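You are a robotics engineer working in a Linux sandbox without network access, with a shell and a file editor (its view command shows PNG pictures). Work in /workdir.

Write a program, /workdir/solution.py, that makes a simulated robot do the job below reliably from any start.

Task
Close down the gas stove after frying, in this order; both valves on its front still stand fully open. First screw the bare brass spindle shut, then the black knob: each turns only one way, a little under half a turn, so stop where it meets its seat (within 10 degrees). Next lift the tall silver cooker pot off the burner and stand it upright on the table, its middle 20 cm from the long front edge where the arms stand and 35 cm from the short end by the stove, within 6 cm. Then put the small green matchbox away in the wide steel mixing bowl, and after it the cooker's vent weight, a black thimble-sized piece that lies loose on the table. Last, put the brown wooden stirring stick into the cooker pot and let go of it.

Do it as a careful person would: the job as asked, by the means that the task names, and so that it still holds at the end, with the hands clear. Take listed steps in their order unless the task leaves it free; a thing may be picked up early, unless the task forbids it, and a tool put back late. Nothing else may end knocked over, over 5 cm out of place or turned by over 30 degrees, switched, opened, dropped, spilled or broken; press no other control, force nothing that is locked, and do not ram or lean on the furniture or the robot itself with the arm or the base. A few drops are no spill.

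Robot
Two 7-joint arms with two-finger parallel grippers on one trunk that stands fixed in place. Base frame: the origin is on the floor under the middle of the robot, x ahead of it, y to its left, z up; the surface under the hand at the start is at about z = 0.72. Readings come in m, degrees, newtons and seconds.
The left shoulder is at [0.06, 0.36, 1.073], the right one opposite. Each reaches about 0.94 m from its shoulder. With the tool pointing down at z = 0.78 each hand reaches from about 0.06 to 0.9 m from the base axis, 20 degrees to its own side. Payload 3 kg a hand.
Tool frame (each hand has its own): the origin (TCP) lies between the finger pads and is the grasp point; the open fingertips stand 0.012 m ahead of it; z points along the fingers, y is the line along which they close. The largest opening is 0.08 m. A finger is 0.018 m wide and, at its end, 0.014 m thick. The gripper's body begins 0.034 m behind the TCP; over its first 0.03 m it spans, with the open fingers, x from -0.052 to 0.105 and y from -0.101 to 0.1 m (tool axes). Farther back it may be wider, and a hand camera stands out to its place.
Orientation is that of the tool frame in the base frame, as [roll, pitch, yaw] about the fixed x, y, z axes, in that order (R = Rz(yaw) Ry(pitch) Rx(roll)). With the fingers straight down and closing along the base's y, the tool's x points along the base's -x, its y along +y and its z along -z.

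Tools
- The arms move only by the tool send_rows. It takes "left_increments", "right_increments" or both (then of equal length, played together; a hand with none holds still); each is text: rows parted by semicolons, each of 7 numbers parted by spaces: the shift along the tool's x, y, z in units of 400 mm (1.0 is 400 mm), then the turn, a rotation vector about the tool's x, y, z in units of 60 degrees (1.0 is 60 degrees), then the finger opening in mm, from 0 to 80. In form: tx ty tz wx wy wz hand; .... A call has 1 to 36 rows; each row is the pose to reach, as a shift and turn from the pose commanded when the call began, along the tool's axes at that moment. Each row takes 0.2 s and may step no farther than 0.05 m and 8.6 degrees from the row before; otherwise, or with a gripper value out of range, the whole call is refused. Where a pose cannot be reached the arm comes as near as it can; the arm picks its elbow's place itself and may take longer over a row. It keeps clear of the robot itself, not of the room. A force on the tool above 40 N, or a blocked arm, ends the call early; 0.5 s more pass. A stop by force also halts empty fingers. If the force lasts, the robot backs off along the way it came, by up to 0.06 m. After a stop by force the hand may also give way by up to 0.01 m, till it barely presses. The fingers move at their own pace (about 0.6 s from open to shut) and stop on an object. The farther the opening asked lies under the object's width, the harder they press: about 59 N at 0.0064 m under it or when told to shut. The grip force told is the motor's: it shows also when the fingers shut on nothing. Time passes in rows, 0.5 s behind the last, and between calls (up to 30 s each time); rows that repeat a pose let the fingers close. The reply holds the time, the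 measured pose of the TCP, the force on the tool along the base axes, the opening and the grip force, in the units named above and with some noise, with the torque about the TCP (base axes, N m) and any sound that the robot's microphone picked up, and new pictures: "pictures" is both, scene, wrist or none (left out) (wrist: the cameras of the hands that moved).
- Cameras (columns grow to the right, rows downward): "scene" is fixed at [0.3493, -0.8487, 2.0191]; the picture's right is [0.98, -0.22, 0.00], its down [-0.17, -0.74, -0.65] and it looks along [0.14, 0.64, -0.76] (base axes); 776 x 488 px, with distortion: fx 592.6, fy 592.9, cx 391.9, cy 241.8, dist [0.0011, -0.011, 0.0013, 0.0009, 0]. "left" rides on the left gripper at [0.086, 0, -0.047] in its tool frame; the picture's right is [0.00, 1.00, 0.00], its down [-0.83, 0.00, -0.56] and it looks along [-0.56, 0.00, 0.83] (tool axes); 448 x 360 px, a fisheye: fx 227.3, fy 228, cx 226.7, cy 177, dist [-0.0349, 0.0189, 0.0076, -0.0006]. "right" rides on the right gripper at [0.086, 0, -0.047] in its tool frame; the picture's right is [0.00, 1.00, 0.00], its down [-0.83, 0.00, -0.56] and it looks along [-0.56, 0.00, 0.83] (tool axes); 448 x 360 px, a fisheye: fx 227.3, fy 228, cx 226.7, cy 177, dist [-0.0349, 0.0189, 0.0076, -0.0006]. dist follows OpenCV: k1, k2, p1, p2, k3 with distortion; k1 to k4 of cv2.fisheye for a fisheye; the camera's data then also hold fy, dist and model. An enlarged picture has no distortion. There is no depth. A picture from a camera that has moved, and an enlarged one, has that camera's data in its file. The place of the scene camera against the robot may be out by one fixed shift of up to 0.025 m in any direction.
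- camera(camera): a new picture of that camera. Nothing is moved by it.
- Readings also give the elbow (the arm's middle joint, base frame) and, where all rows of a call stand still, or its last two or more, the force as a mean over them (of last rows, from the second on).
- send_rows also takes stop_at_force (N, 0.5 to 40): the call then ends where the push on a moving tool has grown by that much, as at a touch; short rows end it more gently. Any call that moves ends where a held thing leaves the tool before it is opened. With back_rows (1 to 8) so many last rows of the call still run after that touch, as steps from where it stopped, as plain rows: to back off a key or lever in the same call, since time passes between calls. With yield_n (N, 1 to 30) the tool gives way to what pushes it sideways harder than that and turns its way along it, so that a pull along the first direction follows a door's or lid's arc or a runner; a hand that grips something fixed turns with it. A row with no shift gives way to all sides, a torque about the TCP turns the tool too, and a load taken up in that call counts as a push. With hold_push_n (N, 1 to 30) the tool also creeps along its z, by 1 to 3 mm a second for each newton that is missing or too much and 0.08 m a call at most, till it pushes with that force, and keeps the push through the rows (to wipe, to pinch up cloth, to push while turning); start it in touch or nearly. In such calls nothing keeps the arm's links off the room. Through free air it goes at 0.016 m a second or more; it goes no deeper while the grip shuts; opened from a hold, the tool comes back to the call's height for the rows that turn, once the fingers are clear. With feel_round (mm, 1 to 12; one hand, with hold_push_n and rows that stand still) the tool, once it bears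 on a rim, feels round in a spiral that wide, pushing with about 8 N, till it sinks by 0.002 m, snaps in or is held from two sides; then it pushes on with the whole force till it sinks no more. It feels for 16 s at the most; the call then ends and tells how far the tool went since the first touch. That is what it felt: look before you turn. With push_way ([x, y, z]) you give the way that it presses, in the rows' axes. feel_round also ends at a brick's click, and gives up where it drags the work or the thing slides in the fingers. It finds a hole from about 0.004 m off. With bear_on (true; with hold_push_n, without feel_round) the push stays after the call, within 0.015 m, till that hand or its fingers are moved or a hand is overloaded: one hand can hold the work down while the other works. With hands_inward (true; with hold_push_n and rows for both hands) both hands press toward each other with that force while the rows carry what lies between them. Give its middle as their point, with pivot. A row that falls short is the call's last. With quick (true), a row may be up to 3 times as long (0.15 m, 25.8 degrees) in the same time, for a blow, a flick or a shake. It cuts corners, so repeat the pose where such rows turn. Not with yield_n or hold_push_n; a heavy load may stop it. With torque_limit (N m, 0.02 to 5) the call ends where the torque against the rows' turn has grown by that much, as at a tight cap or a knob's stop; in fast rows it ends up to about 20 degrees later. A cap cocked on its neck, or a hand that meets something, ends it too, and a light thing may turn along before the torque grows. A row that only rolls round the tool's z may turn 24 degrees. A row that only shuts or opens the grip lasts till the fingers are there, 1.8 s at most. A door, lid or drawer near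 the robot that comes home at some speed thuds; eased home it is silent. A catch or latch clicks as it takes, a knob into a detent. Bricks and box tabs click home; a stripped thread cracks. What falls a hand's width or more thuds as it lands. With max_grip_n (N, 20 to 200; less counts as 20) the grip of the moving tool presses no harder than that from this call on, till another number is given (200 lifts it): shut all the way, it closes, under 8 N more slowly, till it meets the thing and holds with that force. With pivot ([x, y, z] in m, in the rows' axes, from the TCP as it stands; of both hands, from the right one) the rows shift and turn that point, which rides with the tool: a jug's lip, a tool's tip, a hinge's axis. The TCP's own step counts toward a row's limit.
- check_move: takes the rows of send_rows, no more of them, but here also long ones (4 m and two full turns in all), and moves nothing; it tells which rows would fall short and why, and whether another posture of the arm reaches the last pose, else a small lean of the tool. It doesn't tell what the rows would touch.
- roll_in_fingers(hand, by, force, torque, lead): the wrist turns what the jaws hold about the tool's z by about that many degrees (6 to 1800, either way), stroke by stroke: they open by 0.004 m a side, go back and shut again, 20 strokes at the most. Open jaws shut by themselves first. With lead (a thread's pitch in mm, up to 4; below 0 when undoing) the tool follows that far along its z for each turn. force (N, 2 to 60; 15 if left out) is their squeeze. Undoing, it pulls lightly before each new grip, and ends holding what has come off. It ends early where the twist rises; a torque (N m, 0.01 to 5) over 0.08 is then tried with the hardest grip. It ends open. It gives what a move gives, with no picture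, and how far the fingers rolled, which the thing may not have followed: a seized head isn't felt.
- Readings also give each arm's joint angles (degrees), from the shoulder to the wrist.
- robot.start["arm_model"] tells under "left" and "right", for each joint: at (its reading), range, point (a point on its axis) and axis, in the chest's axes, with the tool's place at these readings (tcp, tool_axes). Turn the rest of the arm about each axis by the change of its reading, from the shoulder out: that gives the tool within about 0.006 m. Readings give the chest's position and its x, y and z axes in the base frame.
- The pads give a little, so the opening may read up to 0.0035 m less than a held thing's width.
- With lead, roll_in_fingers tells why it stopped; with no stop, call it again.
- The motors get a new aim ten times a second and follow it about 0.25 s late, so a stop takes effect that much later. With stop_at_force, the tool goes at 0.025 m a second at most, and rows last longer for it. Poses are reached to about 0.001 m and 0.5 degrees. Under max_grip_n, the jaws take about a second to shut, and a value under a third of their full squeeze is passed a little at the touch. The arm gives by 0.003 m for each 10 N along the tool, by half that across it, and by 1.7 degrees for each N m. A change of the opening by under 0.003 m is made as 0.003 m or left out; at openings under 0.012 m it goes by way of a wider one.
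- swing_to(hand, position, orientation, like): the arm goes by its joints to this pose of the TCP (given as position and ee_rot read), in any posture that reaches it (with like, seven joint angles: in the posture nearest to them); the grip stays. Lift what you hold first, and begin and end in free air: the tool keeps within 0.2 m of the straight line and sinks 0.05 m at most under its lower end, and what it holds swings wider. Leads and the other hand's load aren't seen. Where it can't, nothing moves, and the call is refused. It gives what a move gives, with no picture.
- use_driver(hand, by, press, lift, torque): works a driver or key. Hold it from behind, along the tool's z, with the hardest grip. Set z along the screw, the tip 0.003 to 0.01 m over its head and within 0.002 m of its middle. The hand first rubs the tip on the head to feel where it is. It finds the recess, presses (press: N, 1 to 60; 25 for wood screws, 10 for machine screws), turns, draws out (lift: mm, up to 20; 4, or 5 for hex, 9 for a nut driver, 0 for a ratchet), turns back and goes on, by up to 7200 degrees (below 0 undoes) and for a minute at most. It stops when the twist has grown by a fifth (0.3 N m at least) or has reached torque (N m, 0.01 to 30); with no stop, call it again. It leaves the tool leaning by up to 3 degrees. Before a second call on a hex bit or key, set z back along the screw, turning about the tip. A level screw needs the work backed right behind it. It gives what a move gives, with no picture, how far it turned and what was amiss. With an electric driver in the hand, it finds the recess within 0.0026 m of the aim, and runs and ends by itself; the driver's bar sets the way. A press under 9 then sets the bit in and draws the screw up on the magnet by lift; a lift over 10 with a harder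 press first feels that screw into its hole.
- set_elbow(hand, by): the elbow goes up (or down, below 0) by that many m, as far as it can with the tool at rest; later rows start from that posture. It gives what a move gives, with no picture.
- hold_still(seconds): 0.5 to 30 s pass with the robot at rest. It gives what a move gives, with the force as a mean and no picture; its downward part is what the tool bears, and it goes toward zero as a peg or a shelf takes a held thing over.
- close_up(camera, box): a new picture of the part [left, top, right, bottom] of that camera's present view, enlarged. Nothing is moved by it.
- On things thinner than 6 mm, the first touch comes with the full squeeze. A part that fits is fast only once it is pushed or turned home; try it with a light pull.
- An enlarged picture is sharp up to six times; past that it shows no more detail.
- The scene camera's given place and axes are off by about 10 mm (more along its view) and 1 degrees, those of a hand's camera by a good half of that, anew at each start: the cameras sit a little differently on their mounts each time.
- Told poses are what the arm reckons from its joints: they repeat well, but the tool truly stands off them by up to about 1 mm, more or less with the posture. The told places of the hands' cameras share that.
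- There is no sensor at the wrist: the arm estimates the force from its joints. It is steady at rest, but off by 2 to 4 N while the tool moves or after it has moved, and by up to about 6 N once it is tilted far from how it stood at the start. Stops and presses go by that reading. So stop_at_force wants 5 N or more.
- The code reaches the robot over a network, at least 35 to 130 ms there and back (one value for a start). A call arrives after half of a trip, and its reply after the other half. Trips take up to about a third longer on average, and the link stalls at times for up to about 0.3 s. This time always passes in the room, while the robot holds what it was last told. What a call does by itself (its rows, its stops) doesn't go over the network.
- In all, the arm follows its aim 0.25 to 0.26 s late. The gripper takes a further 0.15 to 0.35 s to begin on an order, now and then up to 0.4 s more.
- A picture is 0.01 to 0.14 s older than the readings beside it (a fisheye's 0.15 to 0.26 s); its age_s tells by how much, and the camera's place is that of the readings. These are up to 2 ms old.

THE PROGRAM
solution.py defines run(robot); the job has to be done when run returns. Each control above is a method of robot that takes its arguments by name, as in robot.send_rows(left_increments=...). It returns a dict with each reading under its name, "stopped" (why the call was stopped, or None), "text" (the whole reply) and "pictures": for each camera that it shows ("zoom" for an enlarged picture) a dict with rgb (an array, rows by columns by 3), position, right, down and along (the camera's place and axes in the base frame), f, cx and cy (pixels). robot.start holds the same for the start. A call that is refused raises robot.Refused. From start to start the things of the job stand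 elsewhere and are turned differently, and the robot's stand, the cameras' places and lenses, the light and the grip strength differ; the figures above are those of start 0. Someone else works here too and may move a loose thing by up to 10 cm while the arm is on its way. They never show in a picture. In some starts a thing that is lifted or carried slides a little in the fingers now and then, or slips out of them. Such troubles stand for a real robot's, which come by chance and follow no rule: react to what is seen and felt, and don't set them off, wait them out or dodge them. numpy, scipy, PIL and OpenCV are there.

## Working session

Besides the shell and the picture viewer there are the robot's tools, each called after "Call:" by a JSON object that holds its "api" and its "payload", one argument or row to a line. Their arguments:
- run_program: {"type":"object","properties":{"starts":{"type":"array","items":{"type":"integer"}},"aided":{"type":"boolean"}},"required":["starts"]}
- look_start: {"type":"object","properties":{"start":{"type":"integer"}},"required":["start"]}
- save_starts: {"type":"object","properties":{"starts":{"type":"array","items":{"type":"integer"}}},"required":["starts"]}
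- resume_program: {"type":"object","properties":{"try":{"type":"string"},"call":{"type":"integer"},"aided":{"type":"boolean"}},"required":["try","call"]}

Start 0 reads:
time_s: 0.0
left_position: [0.5221, 0.4042, 1.2371]
left_ee_rot: [-180.0, 0.0, -179.9]
left_force: [0.0, 0.0, 0.0]
left_torque: [0.0, 0.0, 0.0]
left_opening: 0.08
left_gripper_force: 0.0
left_joint angles: [-1.8, -17.2, -3.1, 112.7, -0.9, 84.4, -4.6]
left_elbow: [0.0449, 0.364, 1.3989]
right_position: [0.4794, -0.0771, 1.1949]
right_ee_rot: [-180.0, 0.0, 179.9]
right_force: [0.0, 0.0, 0.0]
right_torque: [0.0, 0.0, 0.0]
right_opening: 0.08
right_gripper_force: 0.1
right_joint angles: [22.2, -10.4, 10.8, 111.9, 2.0, 78.4, 32.5]
right_elbow: [0.0748, -0.3371, 1.398]
chest position: [-0.0, -0.0001, 1.0731]
chest axes: [[1.0, 0.0, 0.0], [0.0, 1.0, 0.0], [0.0, 0.0, 1.0]]
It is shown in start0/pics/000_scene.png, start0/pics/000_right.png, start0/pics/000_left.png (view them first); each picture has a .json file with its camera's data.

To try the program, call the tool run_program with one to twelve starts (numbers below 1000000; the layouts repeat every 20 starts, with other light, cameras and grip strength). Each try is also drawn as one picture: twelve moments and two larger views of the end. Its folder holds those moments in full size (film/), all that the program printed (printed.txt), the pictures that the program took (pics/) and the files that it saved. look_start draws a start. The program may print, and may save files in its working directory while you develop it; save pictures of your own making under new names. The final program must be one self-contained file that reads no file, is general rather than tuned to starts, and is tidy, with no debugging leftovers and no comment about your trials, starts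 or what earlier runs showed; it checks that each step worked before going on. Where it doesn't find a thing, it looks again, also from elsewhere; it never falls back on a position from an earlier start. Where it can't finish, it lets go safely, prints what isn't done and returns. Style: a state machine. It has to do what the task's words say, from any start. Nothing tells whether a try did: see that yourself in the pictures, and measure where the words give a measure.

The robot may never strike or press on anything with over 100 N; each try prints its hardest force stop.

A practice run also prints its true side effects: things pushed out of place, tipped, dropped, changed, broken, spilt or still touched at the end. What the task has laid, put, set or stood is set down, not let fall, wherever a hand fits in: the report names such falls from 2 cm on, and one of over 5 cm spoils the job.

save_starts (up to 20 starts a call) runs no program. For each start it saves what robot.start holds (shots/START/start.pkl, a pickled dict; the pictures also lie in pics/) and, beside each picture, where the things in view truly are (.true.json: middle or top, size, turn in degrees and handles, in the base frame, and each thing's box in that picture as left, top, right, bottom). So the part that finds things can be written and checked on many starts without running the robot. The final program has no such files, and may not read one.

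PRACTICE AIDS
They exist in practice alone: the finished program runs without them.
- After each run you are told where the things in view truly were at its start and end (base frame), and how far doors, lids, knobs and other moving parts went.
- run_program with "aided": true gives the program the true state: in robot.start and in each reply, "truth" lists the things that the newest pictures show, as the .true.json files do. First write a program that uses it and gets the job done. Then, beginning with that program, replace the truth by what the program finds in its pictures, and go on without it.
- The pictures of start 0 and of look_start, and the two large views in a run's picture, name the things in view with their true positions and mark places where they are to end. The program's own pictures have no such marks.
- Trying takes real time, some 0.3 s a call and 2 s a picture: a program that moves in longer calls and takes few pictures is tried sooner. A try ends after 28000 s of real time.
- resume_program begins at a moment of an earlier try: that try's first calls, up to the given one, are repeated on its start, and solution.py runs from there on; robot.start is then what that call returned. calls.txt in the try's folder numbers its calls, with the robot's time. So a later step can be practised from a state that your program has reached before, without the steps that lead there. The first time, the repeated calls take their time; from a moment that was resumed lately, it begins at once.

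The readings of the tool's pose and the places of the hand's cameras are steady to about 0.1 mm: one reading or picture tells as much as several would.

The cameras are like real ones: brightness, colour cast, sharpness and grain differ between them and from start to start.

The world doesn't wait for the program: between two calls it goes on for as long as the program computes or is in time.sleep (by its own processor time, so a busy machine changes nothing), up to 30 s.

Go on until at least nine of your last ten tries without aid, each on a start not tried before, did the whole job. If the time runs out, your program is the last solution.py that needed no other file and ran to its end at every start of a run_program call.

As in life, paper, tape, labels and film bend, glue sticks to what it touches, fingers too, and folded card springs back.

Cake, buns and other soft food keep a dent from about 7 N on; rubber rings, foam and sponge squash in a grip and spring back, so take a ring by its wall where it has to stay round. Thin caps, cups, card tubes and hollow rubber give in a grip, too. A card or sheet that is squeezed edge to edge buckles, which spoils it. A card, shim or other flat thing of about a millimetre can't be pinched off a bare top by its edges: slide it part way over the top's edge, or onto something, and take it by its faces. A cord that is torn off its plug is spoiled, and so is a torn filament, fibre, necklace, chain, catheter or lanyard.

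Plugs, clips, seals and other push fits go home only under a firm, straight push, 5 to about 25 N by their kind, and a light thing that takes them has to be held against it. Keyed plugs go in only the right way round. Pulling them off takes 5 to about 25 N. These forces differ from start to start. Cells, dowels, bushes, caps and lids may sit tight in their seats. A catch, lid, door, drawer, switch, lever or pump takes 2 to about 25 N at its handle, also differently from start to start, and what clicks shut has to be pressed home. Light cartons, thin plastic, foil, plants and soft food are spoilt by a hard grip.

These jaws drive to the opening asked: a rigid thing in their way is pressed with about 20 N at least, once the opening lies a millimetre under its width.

```bash
cd /workdir; ls -laR . | head -50; cat start0/pics/*.json; nproc; free -g; python3 -c "import cv2, scipy, numpy; print(cv2.__version__, scipy.__version__, numpy.__version__)"; pip list 2>/dev/null
```

```text
.:
total 16
drwxr-xr-x  4 agent agent 4096 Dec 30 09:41 .
drwxr-xr-x 22 root  root  4096 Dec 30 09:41 ..
drwxr-xr-x  2 agent agent 4096 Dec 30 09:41 pics
drwxr-xr-x  3 agent agent 4096 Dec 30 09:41 start0

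./pics:
total 8
drwxr-xr-x 2 agent agent 4096 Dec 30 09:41 .
drwxr-xr-x 4 agent agent 4096 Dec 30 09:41 ..

./start0:
total 12
drwxr-xr-x 3 agent agent 4096 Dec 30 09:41 .
drwxr-xr-x 4 agent agent 4096 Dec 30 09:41 ..
drwxr-xr-x 2 agent agent 4096 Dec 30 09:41 pics

./start0/pics:
total 1072
drwxr-xr-x 2 agent agent   4096 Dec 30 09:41 .
drwxr-xr-x 3 agent agent   4096 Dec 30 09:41 ..
-rw-r--r-- 1 agent agent    271 Jan  1  1970 000_left.json
-rw-r--r-- 1 agent agent 241989 Jan  1  1970 000_left.png
-rw-r--r-- 1 agent agent    274 Jan  1  1970 000_right.json
-rw-r--r-- 1 agent agent 276254 Jan  1  1970 000_right.png
-rw-r--r-- 1 agent agent    276 Jan  1  1970 000_scene.json
-rw-r--r-- 1 agent agent 551191 Jan  1  1970 000_scene.png
{"position": [0.436, 0.4051, 1.2846], "right": [-0.0004, 1.0, -0.0001], "down": [0.8264, 0.0004, 0.5631], "along": [0.5631, 0.0002, -0.8264], "f": 227.3, "cx": 226.7, "cy": 177.0, "fy": 228.0, "dist": [-0.0349, 0.0189, 0.0076, -0.0006], "model": "fisheye", "age_s": 0.18}{"position": [0.3942, -0.0778, 1.2415], "right": [0.002, 1.0, -0.0002], "down": [0.8267, -0.0016, 0.5627], "along": [0.5627, -0.0013, -0.8267], "f": 227.3, "cx": 226.7, "cy": 177.0, "fy": 228.0, "dist": [-0.0349, 0.0189, 0.0076, -0.0006], "model": "fisheye", "age_s": 0.207}{"position": [0.3493, -0.8487, 2.0191], "right": [0.9758, -0.2185, 0.0], "down": [-0.1659, -0.7409, -0.6508], "along": [0.1422, 0.6351, -0.7592], "f": 592.6, "cx": 391.9, "cy": 241.8, "fy": 592.9, "dist": [0.0011, -0.011, 0.0013, 0.0009, 0], "model": "radial", "age_s": 0.053}2
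               total        used        free      shared  buff/cache   available
Mem:               3           0           3           0           0           3
Swap:              0           0           0
4.12.0 1.16.1 2.3.5
```

View /workdir/start0/pics/000_scene.png

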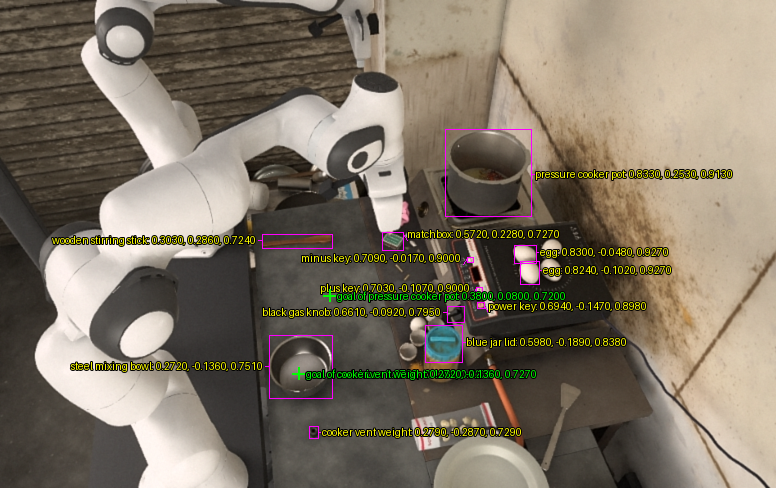

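View /workdir/start0/pics/000_right.png

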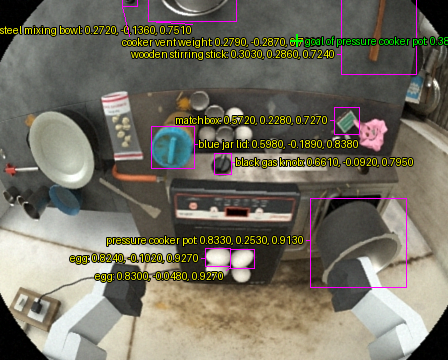

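View /workdir/start0/pics/000_left.png

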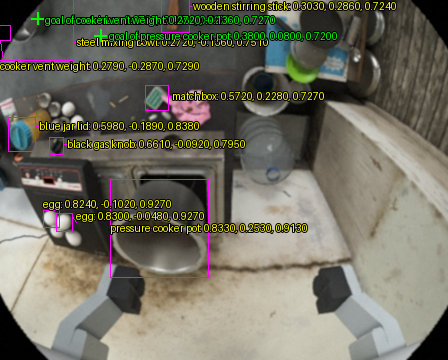

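Call:
{"api": "save_starts", "payload": {
  "starts": [0,1,2,3,4,5,6,7,8,9,10,11,12,13,14,15,16,17,18,19]
}}

```text
shots/0: start.pkl, pics/000_scene.true.json, pics/000_right.true.json, pics/000_left.true.json
shots/1: start.pkl, pics/000_scene.true.json, pics/000_right.true.json, pics/000_left.true.json
shots/2: start.pkl, pics/000_scene.true.json, pics/000_right.true.json, pics/000_left.true.json
shots/3: start.pkl, pics/000_scene.true.json, pics/000_right.true.json, pics/000_left.true.json
shots/4: start.pkl, pics/000_scene.true.json, pics/000_right.true.json, pics/000_left.true.json
shots/5: start.pkl, pics/000_scene.true.json, pics/000_right.true.json, pics/000_left.true.json
shots/6: start.pkl, pics/000_scene.true.json, pics/000_right.true.json, pics/000_left.true.json
shots/7: start.pkl, pics/000_scene.true.json, pics/000_right.true.json, pics/000_left.true.json
shots/8: start.pkl, pics/000_scene.true.json, pics/000_right.true.json, pics/000_left.true.json
shots/9: start.pkl, pics/000_scene.true.json, pics/000_right.true.json, pics/000_left.true.json
shots/10: start.pkl, pics/000_scene.true.json, pics/000_right.true.json, pics/000_left.true.json
shots/11: start.pkl, pics/000_scene.true.json, pics/000_right.true.json, pics/000_left.true.json
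shots/12: start.pkl, pics/000_scene.true.json, pics/000_right.true.json, pics/000_left.true.json
shots/13: start.pkl, pics/000_scene.true.json, pics/000_right.true.json, pics/000_left.true.json
shots/14: start.pkl, pics/000_scene.true.json, pics/000_right.true.json, pics/000_left.true.json
shots/15: start.pkl, pics/000_scene.true.json, pics/000_right.true.json, pics/000_left.true.json
shots/16: start.pkl, pics/000_scene.true.json, pics/000_right.true.json, pics/000_left.true.json
shots/17: start.pkl, pics/000_scene.true.json, pics/000_right.true.json, pics/000_left.true.json
shots/18: start.pkl, pics/000_scene.true.json, pics/000_right.true.json, pics/000_left.true.json
shots/19: start.pkl, pics/000_scene.true.json, pics/000_right.true.json, pics/000_left.true.json
```

```bash
cd /workdir; ls -R shots | head -30; ls pics | head
```

```text
shots:
0
1
10
11
12
13
14
15
16
17
18
19
2
3
4
5
6
7
8
9

shots/0:
pics
start.pkl

shots/0/pics:
000_left.json
000_left.png
000_left.true.json
```

```bash
cd /workdir; cat shots/0/pics/000_scene.true.json; echo; cat shots/0/pics/000_right.true.json; echo; python3 -c "
import pickle
s=pickle.load(open('shots/0/start.pkl','rb'))
for k,v in s.items():
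    if k=='pictures':
        for c,p in v.items(): print(c,{a:(b if a!='rgb' else b.shape) for a,b in p.items()})
    else: print(k,':',v)
"
```

```text
{"time_s": 0.0, "things": [{"name": "black gas knob", "centre": [0.661, -0.092, 0.795], "handles": [[0.657, -0.092, 0.798]], "moves": "turns", "axis": [-0.85, 0.0, 0.53], "pivot": [0.671, -0.092, 0.788], "now": 160.0, "shut_open": [0.0, 160.0], "box": [447, 306, 464, 322]}, {"name": "pressure cooker pot", "centre": [0.833, 0.253, 0.913], "size": [0.22, 0.22, 0.135], "yaw": -90.0, "tilt": 0, "foot_top_z": [0.845, 0.98], "box": [445, 129, 531, 216]}, {"name": "cooking table", "top": [0.535, -0.316, 0.72], "size": [1.478, 0.704], "yaw": -90.0}, {"name": "matchbox", "centre": [0.572, 0.228, 0.727], "size": [0.05, 0.036, 0.015], "yaw": -42.0, "tilt": 0, "foot_top_z": [0.72, 0.735], "box": [382, 232, 403, 250]}, {"name": "steel mixing bowl", "centre": [0.272, -0.136, 0.751], "size": [0.146, 0.146, 0.062], "yaw": 73.0, "tilt": 0, "foot_top_z": [0.72, 0.782], "box": [269, 335, 332, 398]}, {"name": "cooker vent weight", "centre": [0.279, -0.287, 0.729], "size": [0.019, 0.019, 0.018], "yaw": 101.0, "tilt": 0, "foot_top_z": [0.72, 0.738], "box": [309, 426, 318, 438]}, {"name": "wooden stirring stick", "centre": [0.303, 0.286, 0.724], "size": [0.2, 0.024, 0.009], "yaw": 175.0, "tilt": 0, "foot_top_z": [0.72, 0.729], "box": [262, 234, 332, 248]}, {"name": "plus key", "centre": [0.703, -0.107, 0.9], "handles": [[0.703, -0.107, 0.901]], "moves": "slides", "axis": [0.22, -0.01, -0.98], "now": -0.0, "shut_open": [0.0, 0.002], "box": [476, 287, 482, 293]}, {"name": "power key", "centre": [0.694, -0.147, 0.898], "handles": [[0.693, -0.147, 0.9]], "moves": "slides", "axis": [0.22, -0.01, -0.98], "now": -0.0, "shut_open": [0.0, 0.002], "box":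 [477, 302, 484, 308]}, {"name": "minus key", "centre": [0.709, -0.017, 0.9], "handles": [[0.709, -0.017, 0.901]], "moves": "slides", "axis": [0.22, -0.01, -0.98], "now": -0.0, "shut_open": [0.0, 0.002], "box": [467, 257, 473, 262]}, {"name": "blue jar lid", "centre": [0.598, -0.189, 0.838], "size": [0.081, 0.081, 0.028], "yaw": -90.0, "tilt": 0, "foot_top_z": [0.824, 0.853], "box": [425, 325, 462, 362]}, {"name": "egg", "centre": [0.824, -0.102, 0.927], "size": [0.042, 0.042, 0.056], "yaw": 169.0, "tilt": 94, "foot_top_z": [0.897, 0.956], "box": [520, 261, 539, 284]}, {"name": "egg", "centre": [0.83, -0.048, 0.927], "size": [0.042, 0.042, 0.056], "yaw": 22.0, "tilt": 94, "foot_top_z": [0.897, 0.956], "box": [514, 245, 536, 263]}]}
{"time_s": 0.0, "things": [{"name": "black gas knob", "centre": [0.661, -0.092, 0.795], "handles": [[0.657, -0.092, 0.798]], "moves": "turns", "axis": [-0.85, 0.0, 0.53], "pivot": [0.671, -0.092, 0.788], "now": 160.0, "shut_open": [0.0, 160.0], "box": [214, 153, 231, 174]}, {"name": "pressure cooker pot", "centre": [0.833, 0.253, 0.913], "size": [0.22, 0.22, 0.135], "yaw": -90.0, "tilt": 0, "foot_top_z": [0.845, 0.98], "box": [310, 198, 406, 287]}, {"name": "cooking table", "top": [0.535, -0.316, 0.72], "size": [1.478, 0.704], "yaw": -90.0}, {"name": "matchbox", "centre": [0.572, 0.228, 0.727], "size": [0.05, 0.036, 0.015], "yaw": -42.0, "tilt": 0, "foot_top_z": [0.72, 0.735], "box": [334, 107, 359, 134]}, {"name": "steel mixing bowl", "centre": [0.272, -0.136, 0.751], "size": [0.146, 0.146, 0.062], "yaw": 73.0, "tilt": 0, "foot_top_z": [0.72, 0.782], "box": [148, -53, 236, 21]}, {"name": "cooker vent weight", "centre": [0.279, -0.287, 0.729], "size": [0.019, 0.019, 0.018], "yaw": 101.0, "tilt": 0, "foot_top_z": [0.72, 0.738], "box": [122, -7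, 137, 6]}, {"name": "wooden stirring stick", "centre": [0.303, 0.286, 0.724], "size": [0.2, 0.024, 0.009], "yaw": 175.0, "tilt": 0, "foot_top_z": [0.72, 0.729], "box": [341, -28, 416, 74]}, {"name": "plus key", "centre": [0.703, -0.107, 0.9], "handles": [[0.703, -0.107, 0.901]], "moves": "slides", "axis": [0.22, -0.01, -0.98], "now": -0.0, "shut_open": [0.0, 0.002]}, {"name": "power key", "centre": [0.694, -0.147, 0.898], "handles": [[0.693, -0.147, 0.9]], "moves": "slides", "axis": [0.22, -0.01, -0.98], "now": -0.0, "shut_open": [0.0, 0.002]}, {"name": "minus key", "centre": [0.709, -0.017, 0.9], "handles": [[0.709, -0.017, 0.901]], "moves": "slides", "axis": [0.22, -0.01, -0.98], "now": -0.0, "shut_open": [0.0, 0.002]}, {"name": "blue jar lid", "centre": [0.598, -0.189, 0.838], "size": [0.081, 0.081, 0.028], "yaw": -90.0, "tilt": 0, "foot_top_z": [0.824, 0.853], "box": [151, 126, 194, 168]}, {"name": "egg", "centre": [0.824, -0.102, 0.927], "size": [0.042, 0.042, 0.056], "yaw": 169.0, "tilt": 94, "foot_top_z": [0.897, 0.956], "box": [205, 248, 230, 266]}, {"name": "egg", "centre": [0.83, -0.048, 0.927], "size": [0.042, 0.042, 0.056], "yaw": 22.0, "tilt": 94, "foot_top_z": [0.897, 0.956], "box": [230, 249, 254, 268]}]}
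stopped : None
text : time_s: 0.0
left_position: [0.5221, 0.4042, 1.2371]
left_ee_rot: [-180.0, 0.0, -179.9]
left_force: [0.0, 0.0, 0.0]
left_torque: [0.0, 0.0, 0.0]
left_opening: 0.08
left_gripper_force: 0.0
left_joint angles: [-1.8, -17.2, -3.1, 112.7, -0.9, 84.4, -4.6]
left_elbow: [0.0449, 0.364, 1.3989]
right_position: [0.4794, -0.0771, 1.1949]
right_ee_rot: [-180.0, 0.0, 179.9]
right_force: [0.0, 0.0, 0.0]
right_torque: [0.0, 0.0, 0.0]
right_opening: 0.08
right_gripper_force: 0.1
right_joint angles: [22.2, -10.4, 10.8, 111.9, 2.0, 78.4, 32.5]
right_elbow: [0.0748, -0.3371, 1.398]
chest position: [-0.0, -0.0001, 1.0731]
chest axes: [[1.0, 0.0, 0.0], [0.0, 1.0, 0.0], [0.0, 0.0, 1.0]]
time_s : 0.0
left_position : [0.5221, 0.4042, 1.2371]
left_ee_rot : [-180.0, 0.0, -179.9]
left_force : [0.0, 0.0, 0.0]
left_torque : [0.0, 0.0, 0.0]
left_opening : 0.08
left_gripper_force : 0.0
left_joint angles : [-1.8, -17.2, -3.1, 112.7, -0.9, 84.4, -4.6]
left_elbow : [0.0449, 0.364, 1.3989]
right_position : [0.4794, -0.0771, 1.1949]
right_ee_rot : [-180.0, 0.0, 179.9]
right_force : [0.0, 0.0, 0.0]
right_torque : [0.0, 0.0, 0.0]
right_opening : 0.08
right_gripper_force : 0.1
right_joint angles : [22.2, -10.4, 10.8, 111.9, 2.0, 78.4, 32.5]
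right_elbow : [0.0748, -0.3371, 1.398]
chest position : [-0.0, -0.0001, 1.0731]
chest axes : [[1.0, 0.0, 0.0], [0.0, 1.0, 0.0], [0.0, 0.0, 1.0]]
scene {'position': array([ 0.3493, -0.8487,  2.0191]), 'right': array([ 0.9758, -0.2185,  0.    ]), 'down': array([-0.1659, -0.7409, -0.6508]), 'along': array([ 0.1422,  0.6351, -0.7592]), 'f': 592.6, 'cx': 391.9, 'cy': 241.8, 'fy': 592.9, 'dist': array([ 0.0011, -0.011 ,  0.0013,  0.0009,  0.    ]), 'model': 'radial', 'age_s': 0.053, 'rgb': (488, 776, 3)}
right {'position': array([ 0.3942, -0.0778,  1.2415]), 'right': array([ 2.e-03,  1.e+00, -2.e-04]), 'down': array([ 0.8267, -0.0016,  0.5627]), 'along': array([ 0.5627, -0.0013, -0.8267]), 'f': 227.3, 'cx': 226.7, 'cy': 177.0, 'fy': 228.0, 'dist': array([-0.0349,  0.0189,  0.0076, -0.0006]), 'model': 'fisheye', 'age_s': 0.207, 'rgb': (360, 448, 3)}
left {'position': array([0.436 , 0.4051, 1.2846]), 'right': array([-4.e-04,  1.e+00, -1.e-04]), 'down': array([8.264e-01, 4.000e-04, 5.631e-01]), 'along': array([ 5.631e-01,  2.000e-04, -8.264e-01]), 'f': 227.3, 'cx': 226.7, 'cy': 177.0, 'fy': 228.0, 'dist': array([-0.0349,  0.0189,  0.0076, -0.0006]), 'model': 'fisheye', 'age_s': 0.18, 'rgb': (360, 448, 3)}
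arm_model : {'left': {'at': [-1.8, -17.17, -3.09, 112.72, -0.93, 84.38, -4.58], 'range': [[-164.0, 164.0], [-99.0, 99.0], [-164.0, 164.0], [6.0, 174.0], [-164.0, 164.0], [-33.0, 179.0], [-209.0, 119.0]], 'point': [[0.06, 0.36, 0.0], [0.06, 0.36, 0.0], [-0.0332, 0.3571, 0.3019], [0.0453, 0.364, 0.3262], [0.4341, 0.397, 0.371], [0.4341, 0.397, 0.371], [0.5219, 0.4042, 0.2641]], 'axis': [[0.0, 0.0, -1.0], [-0.0313, 0.9995, 0.0], [0.295, 0.0092, -0.9554], [-0.0827, 0.9964, -0.0159], [-0.992, -0.0808, 0.0972], [-0.0812, 0.9967, 0.0003], [-0.0008, -0.0003, 1.0]], 'slides': [False, False, False, False, False, False, False], 'tcp': [0.522, 0.4042, 0.1641], 'tool_axes': [[-1.0, -0.0013, -0.0008], [-0.0013, 1.0, 0.0003], [0.0008, 0.0003, -1.0]]}, 'right': {'at': [22.23, -10.43, 10.75, 111.86, 1.95, 78.35, 32.49], 'range': [[-164.0, 164.0], [-99.0, 99.0], [-164.0, 164.0], [6.0, 174.0], [-164.0, 164.0], [-33.0, 179.0], [-209.0, 119.0]], 'point': [[0.06, -0.36, 0.0], [0.06, -0.36, 0.0], [0.0071, -0.3816, 0.3108], [0.075, -0.3372, 0.3255], [0.405, -0.1243, 0.3289], [0.405, -0.1243, 0.3289], [0.4794, -0.0771, 0.222]], 'axis': [[0.0, 0.0, 1.0], [-0.3783, 0.9257, 0.0], [-0.1675, -0.0685, 0.9835], [-0.5416, 0.84, -0.0338], [0.8269, 0.5251, -0.2012], [-0.5361, 0.8442, -0.0004], [0.0008, 0.0001, -1.0]], 'slides': [False, False, False, False, False, False, False], 'tcp': [0.4795, -0.0771, 0.122], 'tool_axes': [[-1.0, 0.0012, -0.0008], [0.0012, 1.0, 0.0001], [0.0008, 0.0001, -1.0]]}}
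```

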